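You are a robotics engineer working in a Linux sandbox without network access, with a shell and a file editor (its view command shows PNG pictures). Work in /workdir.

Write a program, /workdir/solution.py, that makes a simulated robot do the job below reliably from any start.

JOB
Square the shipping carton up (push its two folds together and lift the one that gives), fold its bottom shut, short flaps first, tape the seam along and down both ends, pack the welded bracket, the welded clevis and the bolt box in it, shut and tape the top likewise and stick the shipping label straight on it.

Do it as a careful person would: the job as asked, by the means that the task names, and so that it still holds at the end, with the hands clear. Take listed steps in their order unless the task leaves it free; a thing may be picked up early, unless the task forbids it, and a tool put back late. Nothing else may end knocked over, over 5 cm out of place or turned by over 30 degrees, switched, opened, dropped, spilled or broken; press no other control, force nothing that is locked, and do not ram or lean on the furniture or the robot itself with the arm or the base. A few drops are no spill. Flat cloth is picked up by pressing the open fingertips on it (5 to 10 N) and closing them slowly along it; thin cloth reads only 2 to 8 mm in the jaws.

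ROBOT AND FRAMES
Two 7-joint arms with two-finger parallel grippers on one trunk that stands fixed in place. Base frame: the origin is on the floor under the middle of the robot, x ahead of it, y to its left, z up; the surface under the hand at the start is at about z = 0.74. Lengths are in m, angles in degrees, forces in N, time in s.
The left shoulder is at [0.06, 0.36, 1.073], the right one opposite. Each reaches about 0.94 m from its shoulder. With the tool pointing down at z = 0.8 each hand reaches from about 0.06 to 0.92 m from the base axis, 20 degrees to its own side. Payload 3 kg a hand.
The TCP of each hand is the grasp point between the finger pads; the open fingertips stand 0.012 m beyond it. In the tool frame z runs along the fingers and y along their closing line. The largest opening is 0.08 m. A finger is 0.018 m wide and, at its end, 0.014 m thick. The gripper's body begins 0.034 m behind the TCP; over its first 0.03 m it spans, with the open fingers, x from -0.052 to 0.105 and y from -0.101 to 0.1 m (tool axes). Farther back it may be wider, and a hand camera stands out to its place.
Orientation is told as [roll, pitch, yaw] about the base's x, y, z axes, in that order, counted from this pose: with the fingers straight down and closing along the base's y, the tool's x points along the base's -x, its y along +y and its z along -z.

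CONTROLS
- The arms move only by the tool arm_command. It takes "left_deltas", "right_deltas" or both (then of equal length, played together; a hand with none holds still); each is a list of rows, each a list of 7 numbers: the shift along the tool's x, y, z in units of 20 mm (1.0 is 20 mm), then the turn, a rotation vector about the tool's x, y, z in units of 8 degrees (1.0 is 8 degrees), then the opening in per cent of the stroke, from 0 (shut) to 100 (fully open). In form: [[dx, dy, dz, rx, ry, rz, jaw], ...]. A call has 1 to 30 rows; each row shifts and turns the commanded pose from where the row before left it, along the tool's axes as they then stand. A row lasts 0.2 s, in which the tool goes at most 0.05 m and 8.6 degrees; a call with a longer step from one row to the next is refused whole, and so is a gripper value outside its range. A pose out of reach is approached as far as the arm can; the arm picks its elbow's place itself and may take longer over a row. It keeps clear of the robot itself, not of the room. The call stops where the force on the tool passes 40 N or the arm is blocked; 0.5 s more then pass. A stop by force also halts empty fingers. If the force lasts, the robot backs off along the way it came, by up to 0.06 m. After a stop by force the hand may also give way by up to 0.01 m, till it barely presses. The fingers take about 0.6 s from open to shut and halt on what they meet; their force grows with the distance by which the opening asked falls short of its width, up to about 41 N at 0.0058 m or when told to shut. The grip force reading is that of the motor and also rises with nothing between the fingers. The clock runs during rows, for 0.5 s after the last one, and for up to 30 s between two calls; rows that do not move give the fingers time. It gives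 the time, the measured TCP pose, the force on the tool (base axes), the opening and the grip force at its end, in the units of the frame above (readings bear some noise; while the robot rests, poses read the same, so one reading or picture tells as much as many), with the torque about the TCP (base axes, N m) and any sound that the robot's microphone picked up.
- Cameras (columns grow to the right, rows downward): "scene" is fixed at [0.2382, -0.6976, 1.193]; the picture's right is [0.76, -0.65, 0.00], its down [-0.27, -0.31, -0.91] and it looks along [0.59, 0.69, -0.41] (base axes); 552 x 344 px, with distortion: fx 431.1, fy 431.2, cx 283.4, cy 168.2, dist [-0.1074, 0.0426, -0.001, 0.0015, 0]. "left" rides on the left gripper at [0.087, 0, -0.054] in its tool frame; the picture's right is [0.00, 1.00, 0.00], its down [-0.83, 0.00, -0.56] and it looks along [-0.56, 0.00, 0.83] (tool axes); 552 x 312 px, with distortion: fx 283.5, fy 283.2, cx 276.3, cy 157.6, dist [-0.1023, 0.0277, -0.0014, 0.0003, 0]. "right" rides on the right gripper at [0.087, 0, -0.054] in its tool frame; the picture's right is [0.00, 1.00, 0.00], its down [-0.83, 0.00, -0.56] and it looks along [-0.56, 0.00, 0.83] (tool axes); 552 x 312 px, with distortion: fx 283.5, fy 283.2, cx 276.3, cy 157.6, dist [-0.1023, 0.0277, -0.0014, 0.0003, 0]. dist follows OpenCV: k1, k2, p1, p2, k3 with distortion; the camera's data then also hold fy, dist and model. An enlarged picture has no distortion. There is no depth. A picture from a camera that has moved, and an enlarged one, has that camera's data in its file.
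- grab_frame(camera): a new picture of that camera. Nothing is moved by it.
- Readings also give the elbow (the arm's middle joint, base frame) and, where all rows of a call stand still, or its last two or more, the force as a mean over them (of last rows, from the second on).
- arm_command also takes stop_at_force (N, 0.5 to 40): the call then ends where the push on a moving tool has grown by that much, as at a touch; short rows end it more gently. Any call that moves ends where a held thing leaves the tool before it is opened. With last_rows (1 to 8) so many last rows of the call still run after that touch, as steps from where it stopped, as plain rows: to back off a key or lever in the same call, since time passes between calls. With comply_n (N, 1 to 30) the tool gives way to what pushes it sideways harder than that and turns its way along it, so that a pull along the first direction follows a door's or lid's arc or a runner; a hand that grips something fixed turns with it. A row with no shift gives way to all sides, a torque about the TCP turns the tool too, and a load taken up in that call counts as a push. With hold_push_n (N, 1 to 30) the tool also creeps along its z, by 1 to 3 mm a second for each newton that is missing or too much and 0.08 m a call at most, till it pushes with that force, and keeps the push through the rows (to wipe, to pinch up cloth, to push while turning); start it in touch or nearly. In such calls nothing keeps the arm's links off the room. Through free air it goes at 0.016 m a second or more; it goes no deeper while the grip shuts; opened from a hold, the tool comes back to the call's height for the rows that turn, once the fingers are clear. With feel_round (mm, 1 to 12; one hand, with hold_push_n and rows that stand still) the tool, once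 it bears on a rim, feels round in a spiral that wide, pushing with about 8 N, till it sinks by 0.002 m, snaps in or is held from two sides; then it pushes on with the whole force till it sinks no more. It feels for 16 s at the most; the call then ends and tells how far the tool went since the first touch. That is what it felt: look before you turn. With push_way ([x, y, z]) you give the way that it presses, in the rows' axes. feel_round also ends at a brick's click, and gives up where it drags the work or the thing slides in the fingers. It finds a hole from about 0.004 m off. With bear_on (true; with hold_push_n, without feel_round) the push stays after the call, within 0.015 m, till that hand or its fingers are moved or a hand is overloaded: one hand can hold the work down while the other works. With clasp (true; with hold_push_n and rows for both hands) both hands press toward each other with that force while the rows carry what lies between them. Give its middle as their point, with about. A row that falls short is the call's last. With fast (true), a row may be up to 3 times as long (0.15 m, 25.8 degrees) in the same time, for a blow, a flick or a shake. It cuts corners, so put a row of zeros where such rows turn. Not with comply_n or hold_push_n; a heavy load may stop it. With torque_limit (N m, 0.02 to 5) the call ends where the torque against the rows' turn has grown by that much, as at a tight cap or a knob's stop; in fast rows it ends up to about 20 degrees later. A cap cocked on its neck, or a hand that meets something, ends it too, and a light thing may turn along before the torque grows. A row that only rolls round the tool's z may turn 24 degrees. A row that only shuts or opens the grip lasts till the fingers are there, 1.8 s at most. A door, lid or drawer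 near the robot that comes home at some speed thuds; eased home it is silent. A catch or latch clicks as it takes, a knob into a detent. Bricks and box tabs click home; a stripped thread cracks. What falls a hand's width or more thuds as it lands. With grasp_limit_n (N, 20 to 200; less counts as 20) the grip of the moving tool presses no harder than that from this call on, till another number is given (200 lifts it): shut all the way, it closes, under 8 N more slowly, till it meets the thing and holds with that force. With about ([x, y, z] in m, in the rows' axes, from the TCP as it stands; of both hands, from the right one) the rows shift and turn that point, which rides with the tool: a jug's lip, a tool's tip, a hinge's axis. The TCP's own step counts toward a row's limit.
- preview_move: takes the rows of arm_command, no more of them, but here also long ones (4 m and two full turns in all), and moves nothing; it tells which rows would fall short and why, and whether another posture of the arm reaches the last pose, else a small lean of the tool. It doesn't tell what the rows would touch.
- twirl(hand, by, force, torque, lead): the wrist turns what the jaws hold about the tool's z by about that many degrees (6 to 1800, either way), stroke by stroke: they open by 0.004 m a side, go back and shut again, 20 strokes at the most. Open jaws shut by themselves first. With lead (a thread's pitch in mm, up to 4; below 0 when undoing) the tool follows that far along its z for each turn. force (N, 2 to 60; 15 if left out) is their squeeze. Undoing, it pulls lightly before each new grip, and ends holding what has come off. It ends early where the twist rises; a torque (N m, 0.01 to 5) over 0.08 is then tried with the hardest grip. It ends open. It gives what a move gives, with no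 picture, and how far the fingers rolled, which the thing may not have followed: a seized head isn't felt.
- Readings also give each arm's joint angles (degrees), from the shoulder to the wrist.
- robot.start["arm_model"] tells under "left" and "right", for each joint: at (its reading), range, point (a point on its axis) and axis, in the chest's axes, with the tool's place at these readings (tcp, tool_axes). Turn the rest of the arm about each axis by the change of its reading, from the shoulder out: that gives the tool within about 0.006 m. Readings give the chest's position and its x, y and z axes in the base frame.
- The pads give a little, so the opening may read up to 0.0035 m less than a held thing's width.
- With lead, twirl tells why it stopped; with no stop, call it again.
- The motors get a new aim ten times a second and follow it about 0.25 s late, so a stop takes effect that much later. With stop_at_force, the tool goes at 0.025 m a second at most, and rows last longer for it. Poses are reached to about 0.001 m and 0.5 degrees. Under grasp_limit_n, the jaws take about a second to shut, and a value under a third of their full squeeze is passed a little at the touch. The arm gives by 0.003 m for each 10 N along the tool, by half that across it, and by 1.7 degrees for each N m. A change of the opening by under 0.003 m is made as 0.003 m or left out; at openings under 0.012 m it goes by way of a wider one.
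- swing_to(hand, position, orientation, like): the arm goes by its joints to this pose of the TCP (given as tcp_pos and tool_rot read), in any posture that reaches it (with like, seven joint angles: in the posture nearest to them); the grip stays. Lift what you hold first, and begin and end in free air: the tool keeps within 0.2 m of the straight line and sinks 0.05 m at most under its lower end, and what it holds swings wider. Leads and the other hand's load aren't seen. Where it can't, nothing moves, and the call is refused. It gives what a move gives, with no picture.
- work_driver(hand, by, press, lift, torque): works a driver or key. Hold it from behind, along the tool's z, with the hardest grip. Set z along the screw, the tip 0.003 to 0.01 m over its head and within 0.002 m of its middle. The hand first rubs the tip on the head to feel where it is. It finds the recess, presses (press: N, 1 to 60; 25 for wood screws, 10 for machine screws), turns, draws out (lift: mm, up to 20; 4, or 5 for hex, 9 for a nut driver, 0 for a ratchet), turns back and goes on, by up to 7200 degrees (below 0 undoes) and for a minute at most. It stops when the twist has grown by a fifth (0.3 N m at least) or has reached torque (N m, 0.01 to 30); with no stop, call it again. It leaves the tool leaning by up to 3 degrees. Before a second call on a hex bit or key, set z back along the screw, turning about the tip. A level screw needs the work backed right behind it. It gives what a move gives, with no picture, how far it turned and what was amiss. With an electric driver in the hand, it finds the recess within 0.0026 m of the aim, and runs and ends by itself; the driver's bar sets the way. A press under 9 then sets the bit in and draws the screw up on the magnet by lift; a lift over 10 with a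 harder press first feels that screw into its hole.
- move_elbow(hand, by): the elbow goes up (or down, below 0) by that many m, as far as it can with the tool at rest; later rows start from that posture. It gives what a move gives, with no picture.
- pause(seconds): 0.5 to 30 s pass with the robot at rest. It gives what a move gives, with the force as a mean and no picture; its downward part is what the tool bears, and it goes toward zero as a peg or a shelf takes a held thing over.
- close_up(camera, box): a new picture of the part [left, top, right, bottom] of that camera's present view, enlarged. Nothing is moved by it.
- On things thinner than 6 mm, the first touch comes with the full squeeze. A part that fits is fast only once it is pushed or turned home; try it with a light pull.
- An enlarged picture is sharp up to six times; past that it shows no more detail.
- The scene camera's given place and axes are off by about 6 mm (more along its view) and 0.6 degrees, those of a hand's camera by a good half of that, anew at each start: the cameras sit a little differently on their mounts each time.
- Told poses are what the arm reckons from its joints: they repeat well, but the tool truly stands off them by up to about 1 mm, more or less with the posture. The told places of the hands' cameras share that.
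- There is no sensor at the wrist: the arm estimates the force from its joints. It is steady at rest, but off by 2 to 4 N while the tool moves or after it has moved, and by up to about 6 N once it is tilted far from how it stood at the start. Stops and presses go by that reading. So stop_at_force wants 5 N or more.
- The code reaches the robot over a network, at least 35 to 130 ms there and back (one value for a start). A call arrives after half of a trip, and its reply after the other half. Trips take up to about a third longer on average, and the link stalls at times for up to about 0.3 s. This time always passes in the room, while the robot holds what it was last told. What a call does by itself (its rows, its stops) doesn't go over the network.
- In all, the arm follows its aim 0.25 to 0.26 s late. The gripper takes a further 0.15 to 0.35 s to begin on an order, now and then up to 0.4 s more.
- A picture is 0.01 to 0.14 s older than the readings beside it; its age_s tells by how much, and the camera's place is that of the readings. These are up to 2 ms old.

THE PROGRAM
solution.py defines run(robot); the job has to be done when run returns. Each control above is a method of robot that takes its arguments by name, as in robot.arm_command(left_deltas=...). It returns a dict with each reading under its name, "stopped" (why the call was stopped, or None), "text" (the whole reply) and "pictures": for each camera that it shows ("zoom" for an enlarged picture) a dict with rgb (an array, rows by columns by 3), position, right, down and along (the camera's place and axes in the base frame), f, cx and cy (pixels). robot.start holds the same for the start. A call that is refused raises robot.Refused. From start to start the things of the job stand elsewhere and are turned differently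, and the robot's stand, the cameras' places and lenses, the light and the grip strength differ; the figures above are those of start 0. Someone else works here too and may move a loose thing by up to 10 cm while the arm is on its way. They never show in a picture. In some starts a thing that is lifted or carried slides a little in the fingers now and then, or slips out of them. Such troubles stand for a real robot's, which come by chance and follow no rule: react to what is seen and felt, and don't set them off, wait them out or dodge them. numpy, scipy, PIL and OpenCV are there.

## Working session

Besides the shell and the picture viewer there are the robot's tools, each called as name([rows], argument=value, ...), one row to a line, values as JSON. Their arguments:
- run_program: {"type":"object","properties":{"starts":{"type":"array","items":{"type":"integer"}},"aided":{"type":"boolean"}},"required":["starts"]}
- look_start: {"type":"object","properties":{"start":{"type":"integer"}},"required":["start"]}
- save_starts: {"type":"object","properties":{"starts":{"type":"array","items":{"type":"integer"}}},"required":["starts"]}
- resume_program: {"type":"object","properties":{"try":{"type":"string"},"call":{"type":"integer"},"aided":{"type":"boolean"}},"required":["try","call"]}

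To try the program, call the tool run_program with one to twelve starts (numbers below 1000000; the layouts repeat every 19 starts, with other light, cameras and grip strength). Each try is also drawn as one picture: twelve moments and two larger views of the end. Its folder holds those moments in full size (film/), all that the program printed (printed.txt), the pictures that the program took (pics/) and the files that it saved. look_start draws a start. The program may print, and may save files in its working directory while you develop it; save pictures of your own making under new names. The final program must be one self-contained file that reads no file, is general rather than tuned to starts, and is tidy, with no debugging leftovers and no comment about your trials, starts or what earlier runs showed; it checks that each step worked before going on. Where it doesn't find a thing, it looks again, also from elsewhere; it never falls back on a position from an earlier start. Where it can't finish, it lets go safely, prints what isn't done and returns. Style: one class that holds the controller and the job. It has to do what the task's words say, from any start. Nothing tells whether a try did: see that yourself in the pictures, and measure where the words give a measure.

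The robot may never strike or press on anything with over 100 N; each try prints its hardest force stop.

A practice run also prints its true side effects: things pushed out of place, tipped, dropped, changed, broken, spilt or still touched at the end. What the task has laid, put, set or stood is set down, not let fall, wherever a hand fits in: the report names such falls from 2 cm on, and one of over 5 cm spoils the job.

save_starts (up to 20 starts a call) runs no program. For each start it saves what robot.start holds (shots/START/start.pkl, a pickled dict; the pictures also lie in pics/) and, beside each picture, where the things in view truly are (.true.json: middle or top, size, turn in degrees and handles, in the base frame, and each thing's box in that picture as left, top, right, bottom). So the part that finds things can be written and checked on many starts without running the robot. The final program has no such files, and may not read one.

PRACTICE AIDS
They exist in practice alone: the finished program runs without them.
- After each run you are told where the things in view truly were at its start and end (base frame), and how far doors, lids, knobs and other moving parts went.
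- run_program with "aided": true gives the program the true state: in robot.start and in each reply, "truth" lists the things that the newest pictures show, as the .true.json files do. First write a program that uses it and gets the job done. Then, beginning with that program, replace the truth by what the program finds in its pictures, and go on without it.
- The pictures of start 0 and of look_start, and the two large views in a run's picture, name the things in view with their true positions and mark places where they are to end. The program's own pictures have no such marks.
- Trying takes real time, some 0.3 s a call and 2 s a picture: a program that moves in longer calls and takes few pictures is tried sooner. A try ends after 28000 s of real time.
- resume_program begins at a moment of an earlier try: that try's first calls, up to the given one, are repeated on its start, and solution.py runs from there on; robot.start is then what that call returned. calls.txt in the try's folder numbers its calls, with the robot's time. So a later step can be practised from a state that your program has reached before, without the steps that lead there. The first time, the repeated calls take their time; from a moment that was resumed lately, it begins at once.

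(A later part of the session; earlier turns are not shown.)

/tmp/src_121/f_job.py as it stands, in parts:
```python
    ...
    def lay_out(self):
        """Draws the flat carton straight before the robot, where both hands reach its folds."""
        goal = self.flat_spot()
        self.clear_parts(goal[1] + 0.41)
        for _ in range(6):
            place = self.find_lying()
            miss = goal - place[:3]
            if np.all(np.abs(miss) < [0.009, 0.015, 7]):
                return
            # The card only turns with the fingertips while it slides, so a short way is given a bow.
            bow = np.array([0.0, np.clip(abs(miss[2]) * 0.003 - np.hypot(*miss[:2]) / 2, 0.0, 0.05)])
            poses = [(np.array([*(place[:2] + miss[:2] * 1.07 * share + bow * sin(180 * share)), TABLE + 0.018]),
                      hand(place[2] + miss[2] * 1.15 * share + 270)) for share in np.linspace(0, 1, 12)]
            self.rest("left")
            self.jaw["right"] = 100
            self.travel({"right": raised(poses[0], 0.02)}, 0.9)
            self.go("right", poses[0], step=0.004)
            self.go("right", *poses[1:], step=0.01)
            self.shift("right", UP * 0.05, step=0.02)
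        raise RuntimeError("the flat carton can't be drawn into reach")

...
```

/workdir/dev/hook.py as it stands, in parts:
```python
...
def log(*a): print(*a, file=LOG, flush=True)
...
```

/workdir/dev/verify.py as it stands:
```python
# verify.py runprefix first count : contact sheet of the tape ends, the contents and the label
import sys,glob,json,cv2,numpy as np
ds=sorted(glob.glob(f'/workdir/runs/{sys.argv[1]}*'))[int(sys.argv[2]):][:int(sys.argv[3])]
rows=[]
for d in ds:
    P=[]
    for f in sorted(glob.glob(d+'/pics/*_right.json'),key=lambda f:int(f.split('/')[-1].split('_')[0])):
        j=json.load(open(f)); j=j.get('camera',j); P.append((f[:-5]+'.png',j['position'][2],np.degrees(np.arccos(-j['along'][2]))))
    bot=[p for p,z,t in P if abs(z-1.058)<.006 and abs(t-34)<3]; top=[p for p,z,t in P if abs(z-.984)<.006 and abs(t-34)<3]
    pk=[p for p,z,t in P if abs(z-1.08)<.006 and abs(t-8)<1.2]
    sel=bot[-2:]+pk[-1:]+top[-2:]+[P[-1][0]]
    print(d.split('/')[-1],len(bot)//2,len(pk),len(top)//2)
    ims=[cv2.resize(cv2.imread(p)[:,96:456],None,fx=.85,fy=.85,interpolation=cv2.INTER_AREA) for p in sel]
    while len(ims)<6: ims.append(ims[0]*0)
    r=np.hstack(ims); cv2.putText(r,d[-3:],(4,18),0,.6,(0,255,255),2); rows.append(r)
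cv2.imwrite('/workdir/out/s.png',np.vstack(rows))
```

```bash
cd /workdir; sed -n 1,56p runs/121_start507/calls.txt | awk '{printf "%s:%s:%s ", $1,$2,substr($4,1,4)}'; echo; python3 - <<'EOF'
import glob,re
for f in sorted(glob.glob('/workdir/runs/1[01]*/log.txt')):
    L=open(f).read().split('\n'); ps=[]
    for l in L:
        if '>> find_lying' in l: ps.append([float(x) for x in re.findall(r'-?\d+\.\d*',l)[:4]])
        if 'open_tube' in l: break
    if ps: print(f[14:26],' | '.join('%.3f %.3f %.1f'%tuple(p[:3]) for p in ps))
EOF
```

```text
1:2.0:arm_ 2:2.1:grab 3:2.3:grab 4:7.9:arm_ 5:8.1:grab 6:8.2:grab 7:14.2:arm_ 8:18.7:arm_ 9:18.8:grab 10:21.1:arm_ 11:24.1:arm_ 12:25.3:arm_ 13:26.5:arm_ 14:29.8:arm_ 15:30.6:arm_ 16:32.1:arm_ 17:33.1:arm_ 18:34.3:arm_ 19:37.4:arm_ 20:37.5:grab 21:42.0:arm_ 22:42.1:grab 23:42.3:grab 24:46.5:arm_ 25:50.0:arm_ 26:51.6:arm_ 27:56.6:arm_ 28:57.9:arm_ 29:62.9:arm_ 30:63.0:grab 31:63.1:grab 32:67.6:arm_ 33:67.7:grab 34:67.8:grab 35:72.7:arm_ 36:72.8:grab 37:73.0:grab 38:77.1:arm_ 39:79.7:arm_ 40:81.1:arm_ 41:82.5:arm_ 42:84.0:arm_ 43:85.3:arm_ 44:86.8:arm_ 45:88.2:arm_ 46:89.6:arm_ 47:91.0:arm_ 48:92.4:arm_ 49:93.8:arm_ 50:95.2:arm_ 51:96.6:arm_ 52:98.0:arm_ 53:99.4:arm_ 54:100.8:arm_ 55:102.2:arm_ 56:103.7:arm_ 
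101_start247 0.731 -0.150 -89.8 | 0.596 -0.159 -90.1
101_start248 0.737 -0.162 -95.4 | 0.650 -0.195 -89.6
101_start249 0.766 -0.365 -100.8 | 0.605 -0.320 -90.4
101_start254 0.710 -0.271 -79.0 | 0.600 -0.258 -89.6
101_start256 0.730 -0.300 -89.9 | 0.597 -0.311 -89.2
101_start263 0.731 -0.300 -90.0 | 0.597 -0.310 -89.3
101_start265 0.731 -0.350 -90.0 | 0.604 -0.320 -90.4
101_start268 0.765 -0.366 -100.7 | 0.595 -0.319 -89.4
101_start273 0.710 -0.270 -79.0 | 0.600 -0.256 -90.6
101_start275 0.731 -0.300 -89.9 | 0.597 -0.310 -89.2
101_start282 0.730 -0.298 -90.0 | 0.592 -0.309 -89.3
101_start284 0.731 -0.350 -90.1 | 0.604 -0.320 -90.7
111_start300 0.735 -0.277 -57.8 | 0.610 -0.317 -84.5
111_start301 0.731 -0.301 -90.1 | 0.603 -0.310 -89.9
111_start302 0.713 -0.287 -54.0 | 0.602 -0.325 -91.0
111_start304 0.730 -0.150 -89.6 | 0.596 -0.160 -89.3
111_start305 0.736 -0.163 -95.5 | 0.654 -0.195 -91.1
111_start306 0.765 -0.364 -100.8 | 0.597 -0.319 -91.4
111_start307 0.730 -0.250 -89.8 | 0.604 -0.259 -89.6
111_start308 0.719 -0.244 -72.9 | 0.604 -0.267 -90.8
111_start309 0.735 -0.395 -73.1 | 0.600 -0.316 -91.9
111_start310 0.661 -0.285 -101.2 | 0.603 -0.302 -89.2
111_start311 0.710 -0.271 -78.9 | 0.599 -0.256 -90.8
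112_start312 0.731 -0.163 -83.8 | 0.604 -0.196 -89.7
112_start313 0.730 -0.300 -90.0 | 0.601 -0.308 -89.4
112_start314 0.752 -0.238 -100.9 | 0.598 -0.260 -88.5
112_start315 0.713 -0.269 -110.1 | 0.602 -0.265 -92.7
112_start316 0.781 -0.299 -90.0 | 0.653 -0.310 -89.8
112_start317 0.750 -0.268 -61.5 | 0.603 -0.242 -91.2
112_start318 0.730 -0.251 -90.1 | 0.600 -0.260 -89.9
112_start322 0.731 -0.350 -90.2 | 0.606 -0.317 -90.6
112_start323 0.730 -0.150 -89.8 | 0.595 -0.159 -89.6
112_start324 0.736 -0.163 -95.3 | 0.652 -0.195 -89.3
112_start325 0.765 -0.366 -100.6 | 0.600 -0.318 -87.7
112_start328 0.736 -0.394 -72.8 | 0.597 -0.318 -90.3
113_start300 0.735 -0.276 -57.8 | 0.603 -0.317 -89.0
113_start301 0.731 -0.301 -90.1 | 0.604 -0.312 -89.9
113_start302 0.713 -0.287 -54.0 | 0.604 -0.323 -89.9
113_start304 0.730 -0.151 -89.6 | 0.595 -0.160 -89.2
113_start305 0.736 -0.163 -95.5 | 0.653 -0.196 -89.2
113_start308 0.719 -0.244 -72.9 | 0.603 -0.266 -90.3
113_start309 0.735 -0.396 -73.0 | 0.600 -0.315 -91.2
113_start311 0.710 -0.272 -79.0 | 0.600 -0.258 -90.0
113_start316 0.781 -0.299 -90.1 | 0.652 -0.309 -89.9
113_start317 0.750 -0.268 -61.5 | 0.602 -0.242 -91.5
117_start300 0.735 -0.276 -57.7 | 0.606 -0.316 -89.9
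117_start302 0.713 -0.288 -54.1 | 0.601 -0.325 -91.7
117_start305 0.736 -0.163 -95.5 | 0.652 -0.197 -89.1
117_start308 0.719 -0.245 -72.9 | 0.604 -0.267 -90.0
117_start310 0.661 -0.285 -101.0 | 0.603 -0.302 -89.9
117_start312 0.731 -0.162 -83.8 | 0.604 -0.197 -89.6
117_start316 0.781 -0.299 -90.0 | 0.653 -0.309 -89.8
117_start317 0.750 -0.268 -61.5 | 0.603 -0.243 -90.7
```

```bash
cd /workdir; sed -i 's/if np.all(np.abs(miss) < \[0.009, 0.015, 7\]):/if np.all(np.abs(miss) < [0.009, 0.015, 3]):/' src/f_job.py; grep -n '0.009, 0.015' src/f_job.py; cat > out/code.py <<'EOF'
j.places['carton']=np.array([0.607,-0.248,-84.5,2.0]); j.front_edge=0.53; j.midway=-0.24
j.mount={'left':np.array([-0.001,-0.001,-0.003,-0.001,-0.003,0.002]),'right':np.array([-0.001,0,0.006,0,-0.004,0.003])}
j.clear_parts=lambda y:None
real=j.flat_spot
for goal in (-90,-94,-90,-86.5,-90,-83,-90):
    j.flat_spot=lambda: np.array([*real()[:2],goal])
    log('GOAL',goal)
    try: j.lay_out()
    except RuntimeError as e: log('ERR', e)
EOF
dev/build.sh
```

```text
17:            if np.all(np.abs(miss) < [0.009, 0.015, 3]):
```

resume_program(try="121_start507", call=37)

```text
start 507: the program ran to its end; ended at 214 s after 71 calls; force stops 0; side effects: none; picture: runs/123_start507/film.png
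truly, at the start (base frame, m): shipping carton middle [0.713, -0.2, 0.742], turned -62.0 degrees; welded bracket middle [0.622, 0.031, 0.759], turned -163.0 degrees; shipping carton inside top [0.674, -0.221, 0.818], turned -62.0 degrees; welded clevis middle [0.607, 0.265, 0.759], turned 123.0 degrees; bolt box middle [0.594, 0.161, 0.756], turned 81.0 degrees; shipping label middle [0.778, 0.054, 0.815], turned -60.0 degrees; shipping carton left bottom flap middle [0.621, -0.21, 0.748], turned to 0.0 degrees (shut 90.0, open 0.0); shipping carton front bottom flap middle [0.635, -0.242, 0.742], turned to 0.0 degrees (shut 90.0, open 0.0); shipping carton left wall middle [0.696, -0.169, 0.748], turned to 2.0 degrees (shut 90.0, open 0.0); shipping carton back bottom flap middle [0.705, -0.374, 0.751], turned to 0.0 degrees (shut 90.0, open 0.0); shipping carton back wall middle [0.784, -0.332, 0.751], turned to 178.0 degrees (shut 90.0, open 0.0); shipping carton right bottom flap middle [0.726, -0.404, 0.744], turned to -0.0 degrees (shut 90.0, open 0.0); shipping carton left top flap middle [0.771, -0.129, 0.748], turned to 0.0 degrees (shut 90.0, open 0.0); shipping carton front top flap middle [0.791, -0.158, 0.742], turned to 0.0 degrees (shut 90.0, open 0.0); shipping carton back top flap middle [0.862, -0.29, 0.751], turned to 0.0 degrees (shut 90.0, open 0.0); label feeder middle [0.8, 0.067, 0.777], turned -60.0 degrees
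truly, at the end (base frame, m): shipping carton middle [0.606, -0.169, 0.742], turned -90.0 degrees; welded bracket middle [0.676, 0.349, 0.759], turned -160.0 degrees; shipping carton inside top [0.562, -0.169, 0.818], turned -90.0 degrees; welded clevis middle [0.607, 0.265, 0.759], turned 123.0 degrees; bolt box middle [0.594, 0.161, 0.756], turned 81.0 degrees; shipping label middle [0.778, 0.054, 0.815], turned -60.0 degrees; shipping carton right wall middle [0.606, -0.354, 0.744], turned to 2.0 degrees (shut 90.0, open 0.0); shipping carton right top flap middle [0.691, -0.354, 0.744], turned to -0.0 degrees (shut 90.0, open 0.0); shipping carton back wall middle [0.606, -0.319, 0.751], turned to 178.0 degrees (shut 90.0, open 0.0); shipping carton back top flap middle [0.695, -0.319, 0.751], turned to 0.0 degrees (shut 90.0, open 0.0); red tape gun middle [0.749, -0.529, 0.769], turned 6.0 degrees; shipping carton right bottom flap middle [0.521, -0.354, 0.744], turned to -0.0 degrees (shut 90.0, open 0.0); shipping carton back bottom flap middle [0.517, -0.319, 0.751], turned to 0.0 degrees (shut 90.0, open 0.0); label feeder middle [0.8, 0.067, 0.777], turned -60.0 degrees; shipping carton left wall middle [0.606, -0.134, 0.748], turned to 2.0 degrees (shut 90.0, open 0.0); shipping carton left bottom flap middle [0.521, -0.134, 0.748], turned to 0.0 degrees (shut 90.0, open 0.0)
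truly, parts that move: shipping carton left bottom flap turns from 90 (shut) to 0 (open) degrees: 0 at the start, 0 to 0 on the way, 0 at the end; shipping carton front bottom flap turns from 90 (shut) to 0 (open) degrees: 0 at the start, 0 to 0.2 on the way, 0.2 at the end; shipping carton left wall turns from 90 (shut) to 0 (open) degrees: 2 at the start, 2 to 2 on the way, 2 at the end; shipping carton back bottom flap turns from 90 (shut) to 0 (open) degrees: 0 at the start, 0 to 0 on the way, 0 at the end; shipping carton back wall turns from 90 (shut) to 0 (open) degrees: 178 at the start, 178 to 178 on the way, 178 at the end; shipping carton right bottom flap turns from 90 (shut) to 0 (open) degrees: -0 at the start, -0 to -0 on the way, -0 at the end; shipping carton left top flap turns from 90 (shut) to 0 (open) degrees: 0 at the start, 0 to 0 on the way, 0 at the end; shipping carton front top flap turns from 90 (shut) to 0 (open) degrees: 0 at the start, 0 to 0.1 on the way, 0.1 at the end
```

```bash
cd /workdir; grep 'GOAL\|find_lying\|ERR\|!!' runs/123_start507/log.txt | cut -c1-200; for s in 500 501 504 510 511; do echo "== $s"; grep -n pause runs/121_start$s/calls.txt | tr '\n' ' '; echo; done; python3 dev/verify.py 121_ 0 6
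```

```text
GOAL -90
  >> find_lying () [  0.6063  -0.2475 -84.5891   1.9231]  match 1.00
  >> find_lying () [  0.606   -0.2444 -89.4635   1.8286]  match 0.99
GOAL -94
  >> find_lying () [  0.6058  -0.245  -89.4065   2.0872]  match 1.00
  >> find_lying () [  0.6057  -0.2434 -93.6446   2.1502]  match 1.00
GOAL -90
  >> find_lying () [  0.6056  -0.2433 -93.6291   2.1266]  match 1.00
  >> find_lying () [  0.6061  -0.2438 -90.8058   2.0761]  match 1.00
GOAL -86.5
  >> find_lying () [  0.6061  -0.2438 -90.7998   2.1283]  match 1.00
  >> find_lying () [  0.6064  -0.2441 -87.5542   2.263 ]  match 1.00
GOAL -90
  >> find_lying () [  0.6066  -0.2438 -87.5283   2.234 ]  match 1.00
GOAL -83
  >> find_lying () [  0.6065  -0.2439 -87.5162   2.0075]  match 1.00
  >> find_lying () [  0.6066  -0.2441 -83.6221   2.2921]  match 1.00
GOAL -90
  >> find_lying () [  0.6068  -0.244  -83.6308   2.1846]  match 1.00
  >> find_lying () [  0.6057  -0.2433 -89.8502   2.1523]  match 1.00
== 500
318:318 658.4 s pause 356:356 735.5 s pause 
== 501
145:145 302.6 s pause 172:172 353.8 s pause 186:186 376.6 s pause 
== 504
216:216 426.4 s pause 371:371 753.0 s pause 
== 510
268:268 540.0 s pause 295:295 586.7 s pause 380:380 768.2 s pause 410:410 826.8 s pause 
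== 511
129:129 238.7 s pause 173:173 330.4 s pause 209:209 410.2 s pause 
121_start500 1 3 2
121_start501 1 3 1
121_start502 1 3 1
121_start503 1 3 1
121_start504 1 4 2
121_start505 1 3 1
```

View /workdir/out/s.png

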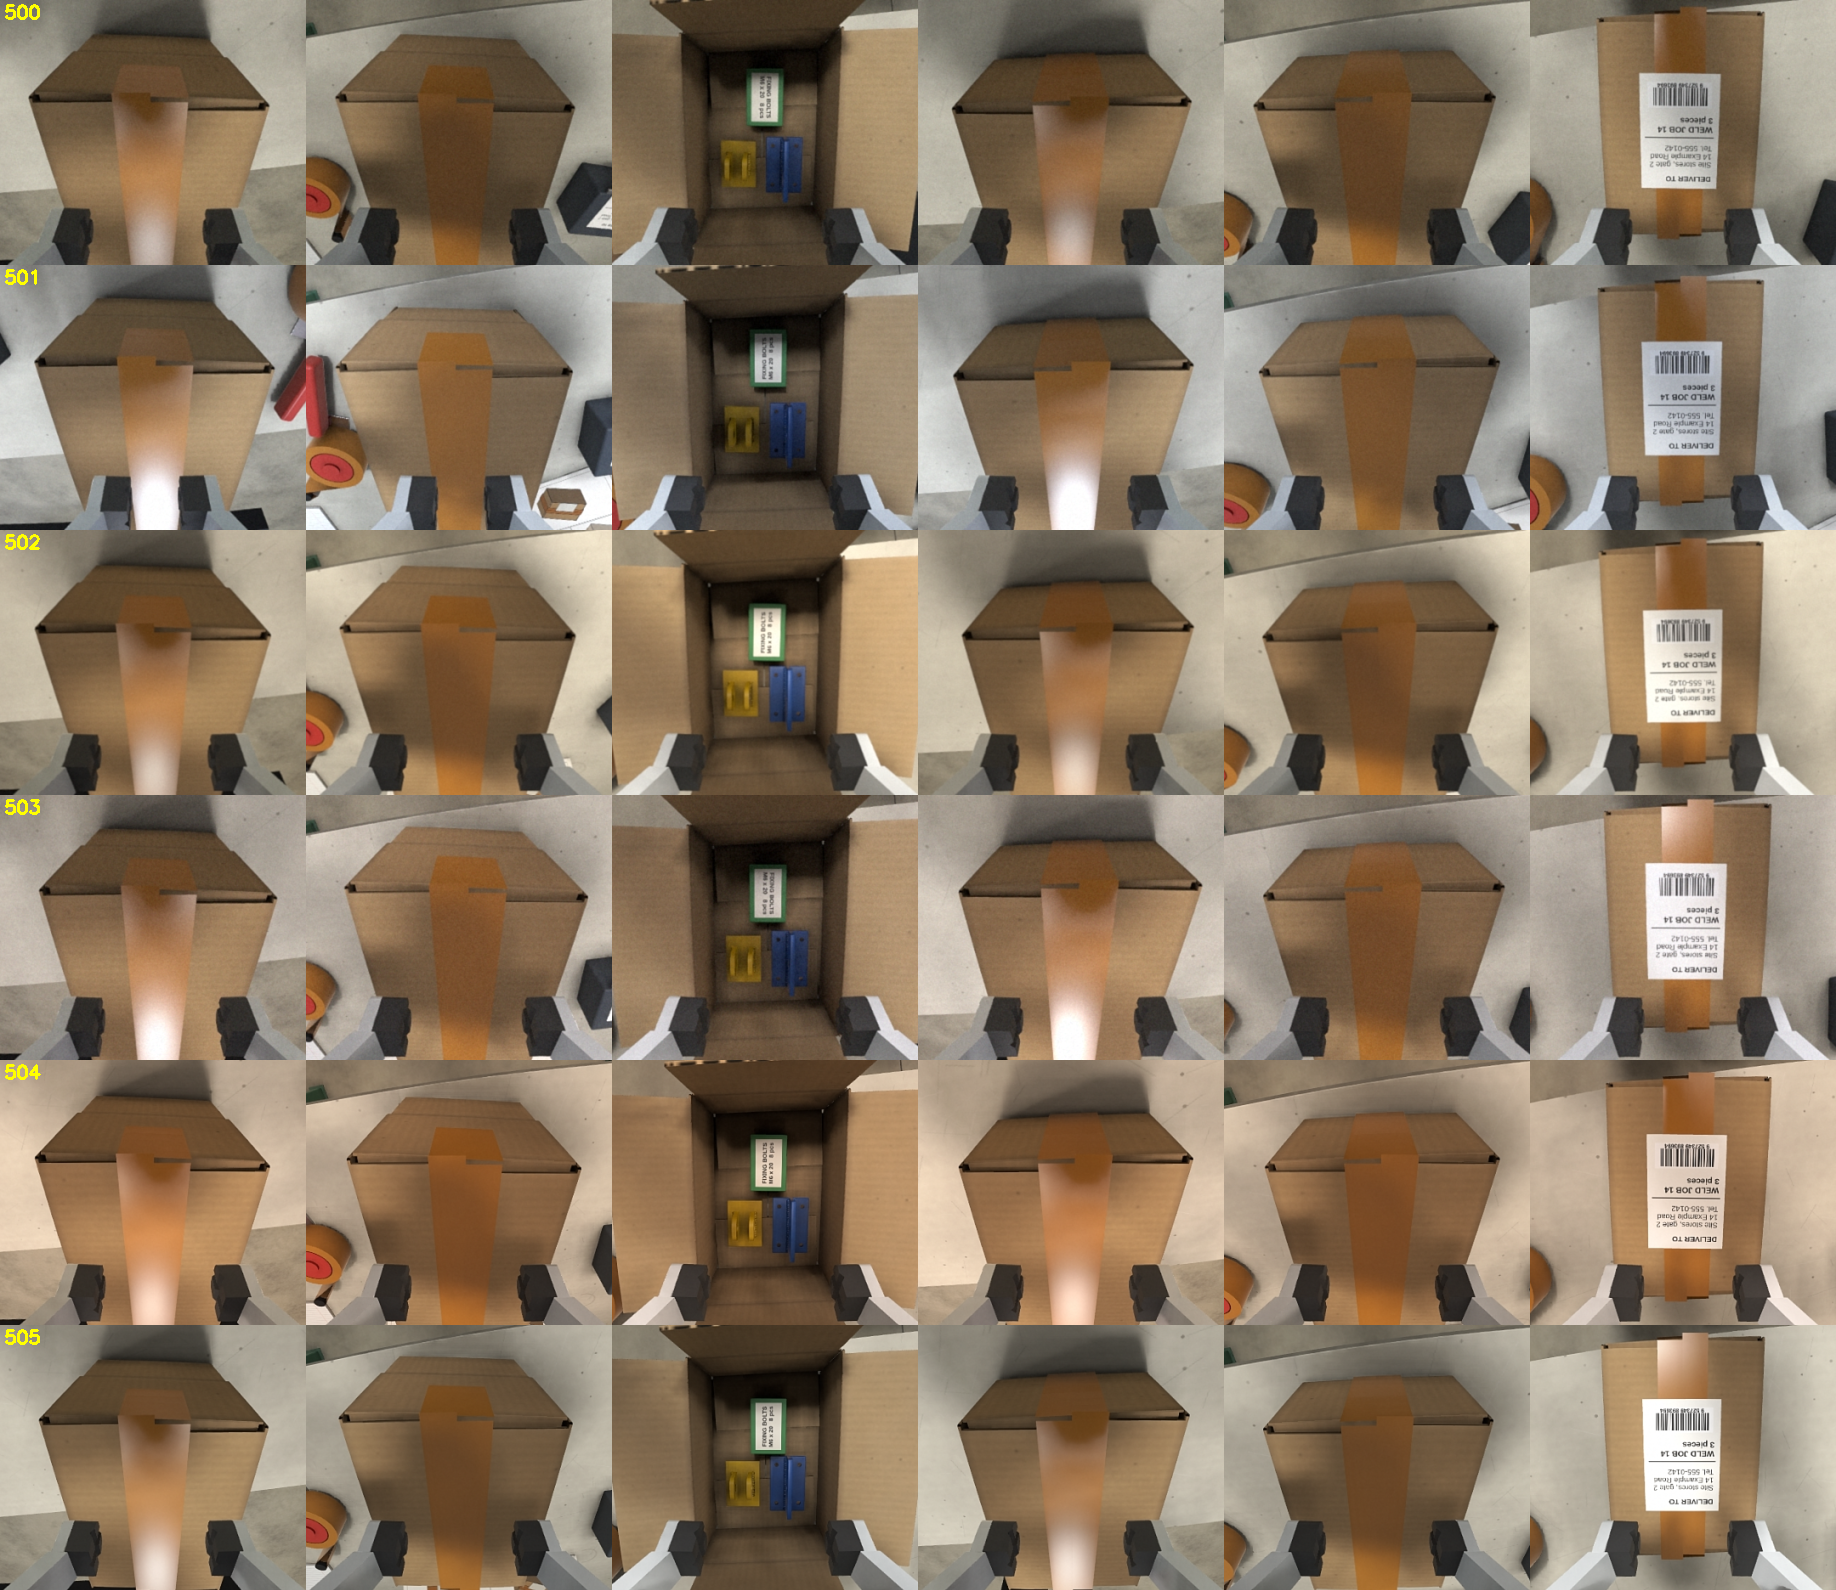

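```bash
cd /workdir; python3 dev/verify.py 121_ 6 6
```

```text
121_start506 1 3 1
121_start507 0 0 0
121_start508 1 3 1
121_start509 1 3 1
121_start510 1 5 2
121_start511 3 3 1
```

View /workdir/out/s.png

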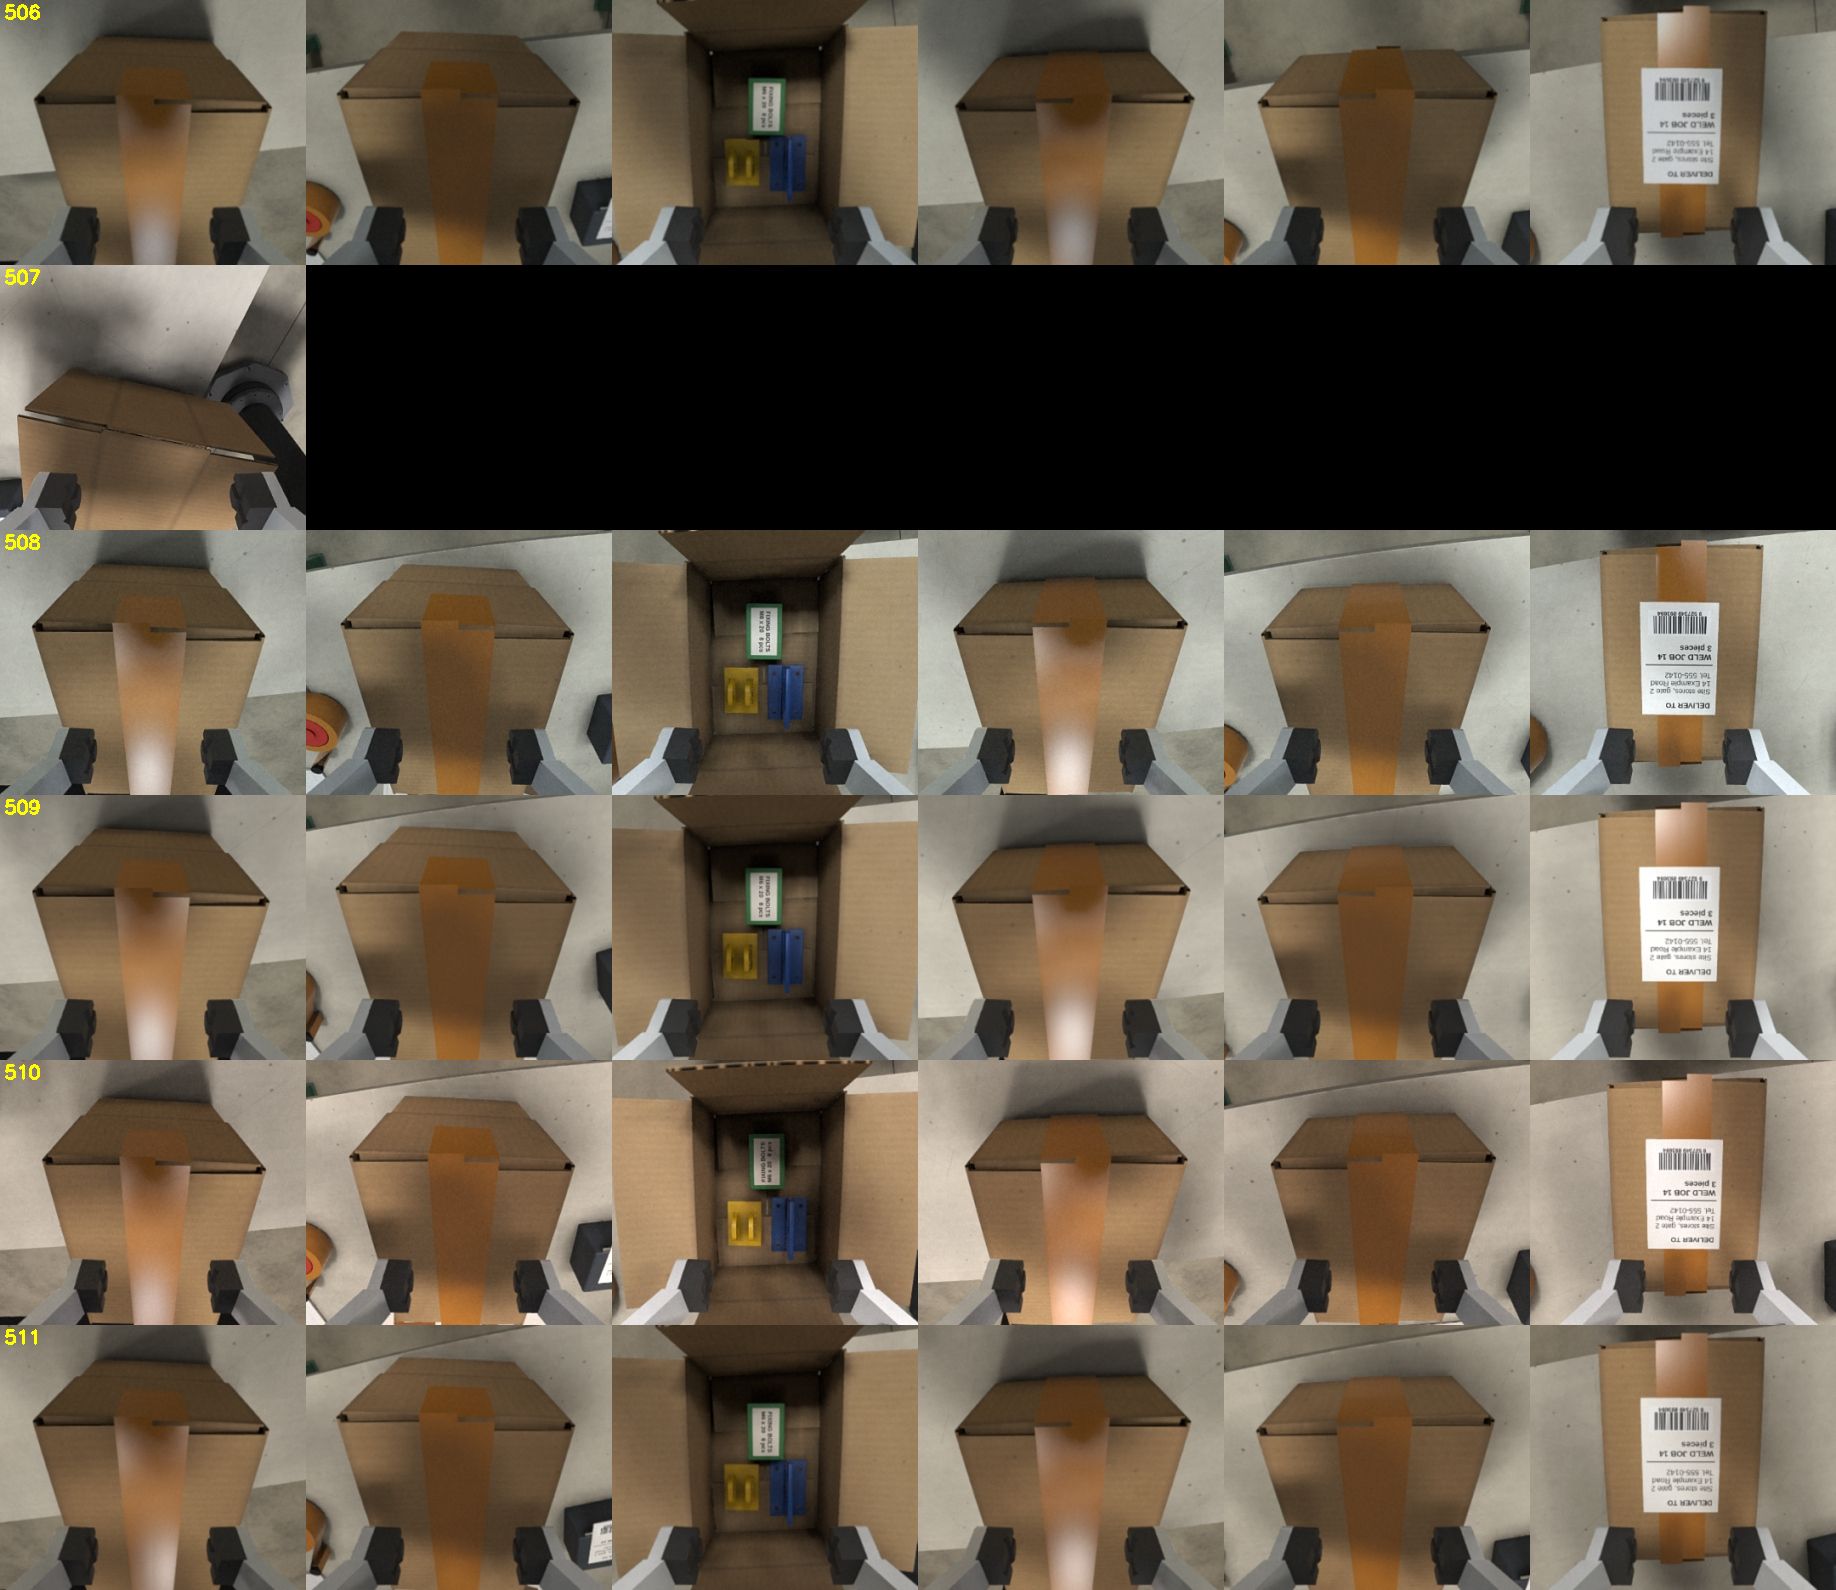

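View /workdir/runs/121_start500/film.png

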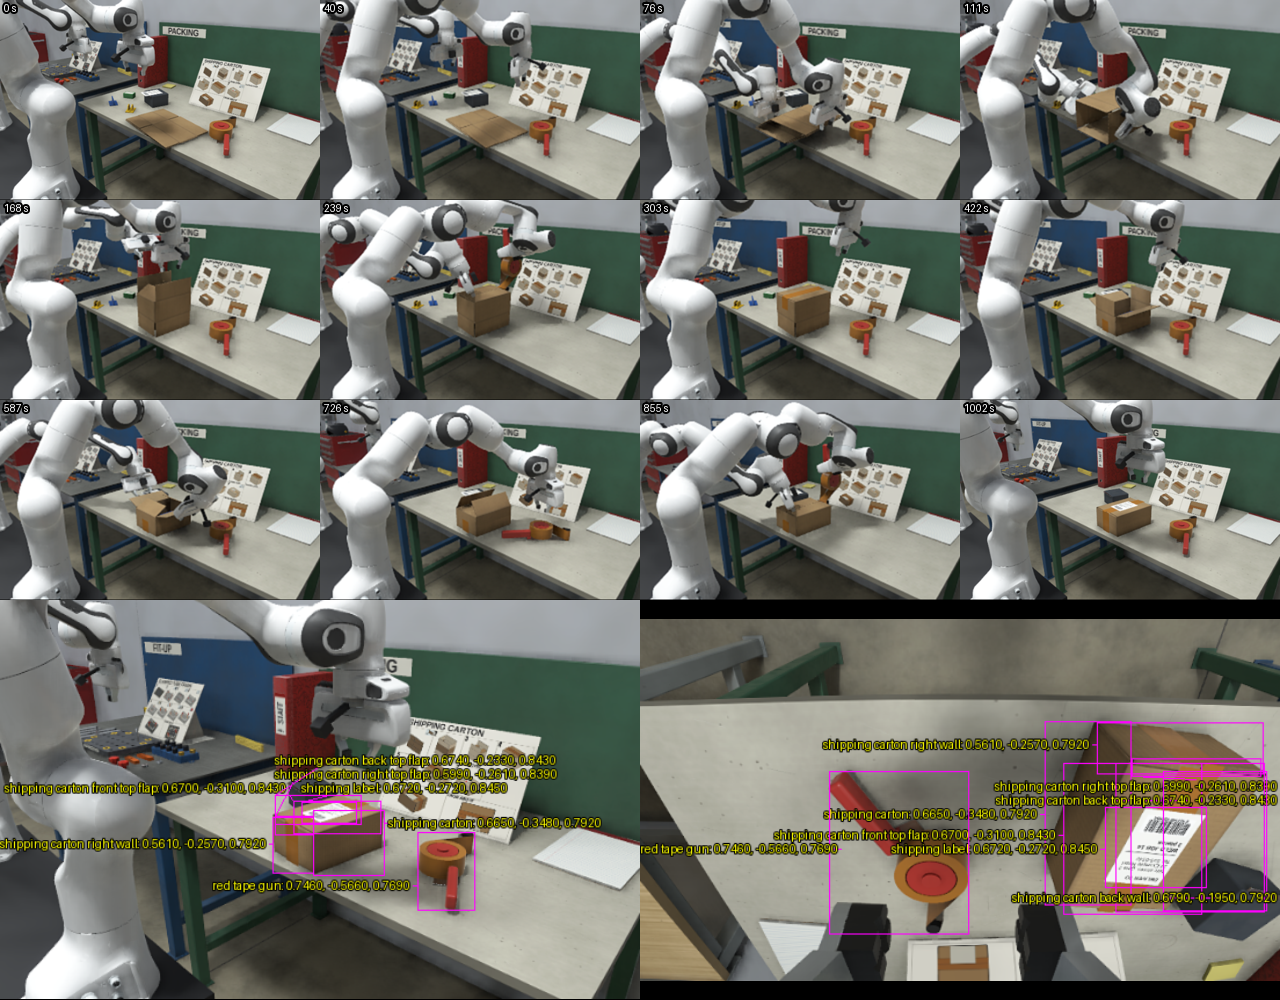

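View /workdir/runs/121_start510/film.png

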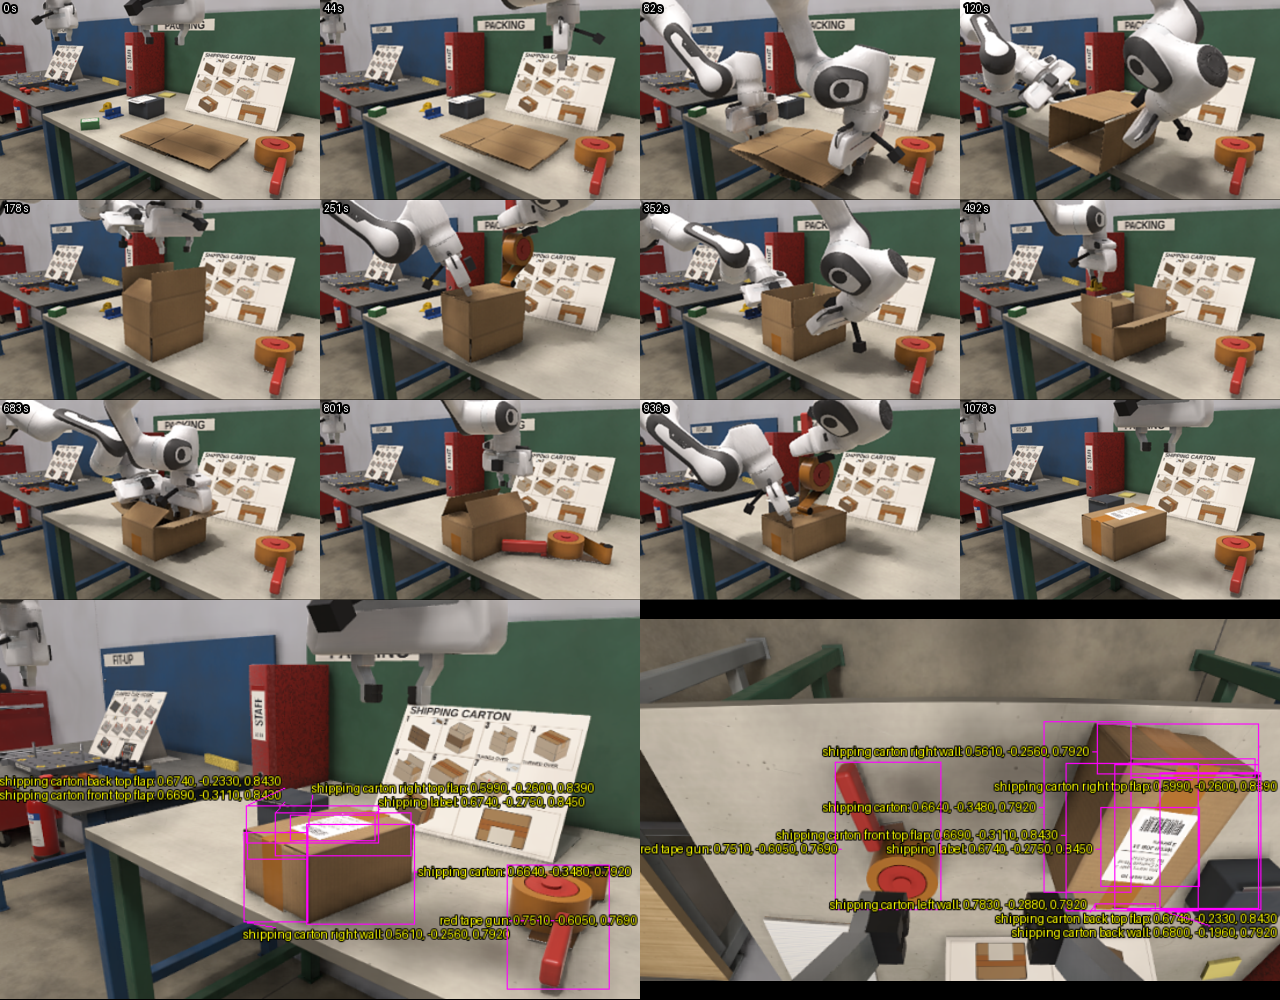

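```bash
cd /workdir; sed -n 316,385p runs/121_start500/calls.txt | awk '{printf "%s:%s:%s ", $1,$2,substr($4,1,5)}'; echo; echo; sed -n 378,440p runs/121_start510/calls.txt | awk '{printf "%s:%s:%s ", $1,$2,substr($4,1,5)}'; echo; grep -h '40 N' runs/11[0-7]*/log.txt | cut -c1-170 | head -20; ls runs/121_start500/pics/*.png | awk -F/ '{printf "%s ", $4}'
```

```text
316:652.3:arm_c 317:657.1:arm_c 318:658.4:pause 319:660.0:arm_c 320:661.0:arm_c 321:661.9:arm_c 322:663.7:arm_c 323:664.6:arm_c 324:665.6:arm_c 325:670.3:arm_c 326:672.7:swing 327:676.2:arm_c 328:680.1:arm_c 329:680.2:grab_ 330:680.3:grab_ 331:682.6:arm_c 332:682.7:grab_ 333:682.8:grab_ 334:686.7:arm_c 335:690.2:arm_c 336:690.2:grab_ 337:696.4:arm_c 338:696.5:grab_ 339:700.7:arm_c 340:700.7:grab_ 341:703.9:arm_c 342:703.9:grab_ 343:707.6:arm_c 344:711.5:arm_c 345:712.2:arm_c 346:713.0:arm_c 347:717.5:arm_c 348:718.6:arm_c 349:722.0:arm_c 350:722.0:grab_ 351:725.5:arm_c 352:729.5:arm_c 353:730.2:arm_c 354:730.9:arm_c 355:734.1:arm_c 356:735.5:pause 357:736.6:arm_c 358:737.8:arm_c 359:738.7:arm_c 360:739.5:arm_c 361:740.4:arm_c 362:742.3:arm_c 363:743.7:arm_c 364:745.8:arm_c 365:748.1:arm_c 366:748.2:grab_ 367:750.1:arm_c 368:750.1:grab_ 369:753.9:arm_c 370:757.8:arm_c 371:758.5:arm_c 372:762.3:arm_c 373:763.4:arm_c 374:766.1:arm_c 375:766.1:grab_ 376:769.9:arm_c 377:772.8:arm_c 378:774.5:arm_c 379:776.2:arm_c 380:778.7:arm_c 381:779.6:arm_c 382:780.7:arm_c 383:781.8:arm_c 384:783.0:arm_c 385:787.1:arm_c 

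378:763.4:arm_c 379:766.8:arm_c 380:768.2:pause 381:769.9:arm_c 382:771.0:arm_c 383:772.0:arm_c 384:773.5:arm_c 385:774.4:arm_c 386:775.7:arm_c 387:780.3:arm_c 388:782.9:swing 389:786.6:arm_c 390:790.5:arm_c 391:790.7:grab_ 392:790.8:grab_ 393:793.0:arm_c 394:793.1:grab_ 395:793.2:grab_ 396:797.0:arm_c 397:801.1:arm_c 398:801.1:grab_ 399:807.3:arm_c 400:807.3:grab_ 401:811.3:arm_c 402:811.3:grab_ 403:814.0:arm_c 404:814.1:grab_ 405:817.2:arm_c 406:821.1:arm_c 407:821.8:arm_c 408:822.6:arm_c 409:825.4:arm_c 410:826.8:pause 411:827.9:arm_c 412:829.1:arm_c 413:830.0:arm_c 414:830.8:arm_c 415:831.9:arm_c 416:834.0:arm_c 417:835.3:arm_c 418:838.7:arm_c 419:841.2:arm_c 420:841.2:grab_ 421:843.3:arm_c 422:843.3:grab_ 423:847.8:arm_c 424:850.8:arm_c 425:852.1:arm_c 426:853.0:arm_c 427:855.2:arm_c 428:856.1:arm_c 429:857.2:arm_c 430:858.3:arm_c 431:859.5:arm_c 432:864.4:arm_c 433:864.4:grab_ 434:868.3:arm_c 435:868.4:grab_ 436:868.4:grab_ 437:872.1:arm_c 438:876.2:arm_c 439:877.4:arm_c 440:878.1:arm_c 
#73 135 repeat/open_tube L 595,-124,754 F-0,-0,-0 w43.5 q30,56,13,84,-10,38,-46 R 584,-515,759 F0,-1,0 w44.2 q-8,34,-8,124,24,26,-125 !! stopped in row 1 (left hand): the
RuntimeError: stopped in row 1 (left hand): the force on the tool passed its limit at 40 N (the readings are from after the stop); the commanded pose is now the measured 
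#148 285 mend/drag_gun R 757,-489,806 F0,1,-0 w40.1 q14,53,-31,85,32,50,-30 !! stopped in row 3 (right hand): the force on the tool passed its limit at 40 N (the readings
RuntimeError: stopped in row 3 (right hand): the force on the tool passed its limit at 40 N (the readings are from after the stop); the commanded pose is now the measured
#162 310 mend/drag_gun R 757,-488,806 F2,0,-1 w40.1 q6,50,-21,86,22,48,-23 !! stopped in row 2 (right hand): the force on the tool passed its limit at 40 N (the readings 
#165 314 mend/drag_gun R 758,-495,806 F0,0,1 w40.1 q5,50,-20,85,20,48,-28 !! stopped in row 4 (right hand): the force on the tool passed its limit at 40 N (the readings a
RuntimeError: stopped in row 4 (right hand): the force on the tool passed its limit at 40 N (the readings are from after the stop); the commanded pose is now the measured
#157 294 mend/drag_gun R 586,-466,806 F-1,2,3 w40.0 q21,30,-30,128,30,30,-53 !! stopped in row 3 (right hand): the force on the tool passed its limit at 40 N (the reading
RuntimeError: stopped in row 3 (right hand): the force on the tool passed its limit at 40 N (the readings are from after the stop); the commanded pose is now the measured
#171 317 mend/drag_gun R 586,-468,806 F0,1,4 w40.0 q6,26,-16,129,16,27,-43 !! stopped in row 2 (right hand): the force on the tool passed its limit at 40 N (the readings 
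RuntimeError: stopped in row 3 (right hand): the force on the tool passed its limit at 40 N (the readings are from after the stop); the commanded pose is now the measured
#174 327 carry_gun_home/set_down R 711,-603,769 F0,1,-5 w21.8g38 q-10,48,-13,96,50,32,-89 !! stopped in row 1 (right hand): the force on the tool passed its limit at 40 N
000_left.png 000_right.png 000_scene.png 002_left.png 003_right.png 006_left.png 007_right.png 011_left.png 025_left.png 028_left.png 029_right.png 038_left.png 039_right.png 078_left.png 079_right.png 092_left.png 093_right.png 101_left.png 102_right.png 113_left.png 114_right.png 136_right.png 138_right.png 140_right.png 182_left.png 183_right.png 185_left.png 186_right.png 190_right.png 192_right.png 208_left.png 209_right.png 216_left.png 217_right.png 220_left.png 222_left.png 235_right.png 237_right.png 248_left.png 249_right.png 253_right.png 256_left.png 259_right.png 270_left.png 271_right.png 275_right.png 278_left.png 280_left.png 294_left.png 297_right.png 308_left.png 309_right.png 312_right.png 326_left.png 327_right.png 334_left.png 335_right.png 355_right.png 357_right.png 359_right.png 377_left.png 378_right.png 380_left.png 381_right.png 385_right.png 387_right.png 389_right.png 391_right.png 399_right.png 416_right.png 418_right.png 426_right.png 437_right.png 439_left.png 440_right.png 455_right.png 457_right.png 459_right.png 497_left.png 498_right.png 500_left.png 501_right.png 504_right.png 506_right.png 509_left.png 528_right.png 537_right.png 
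```

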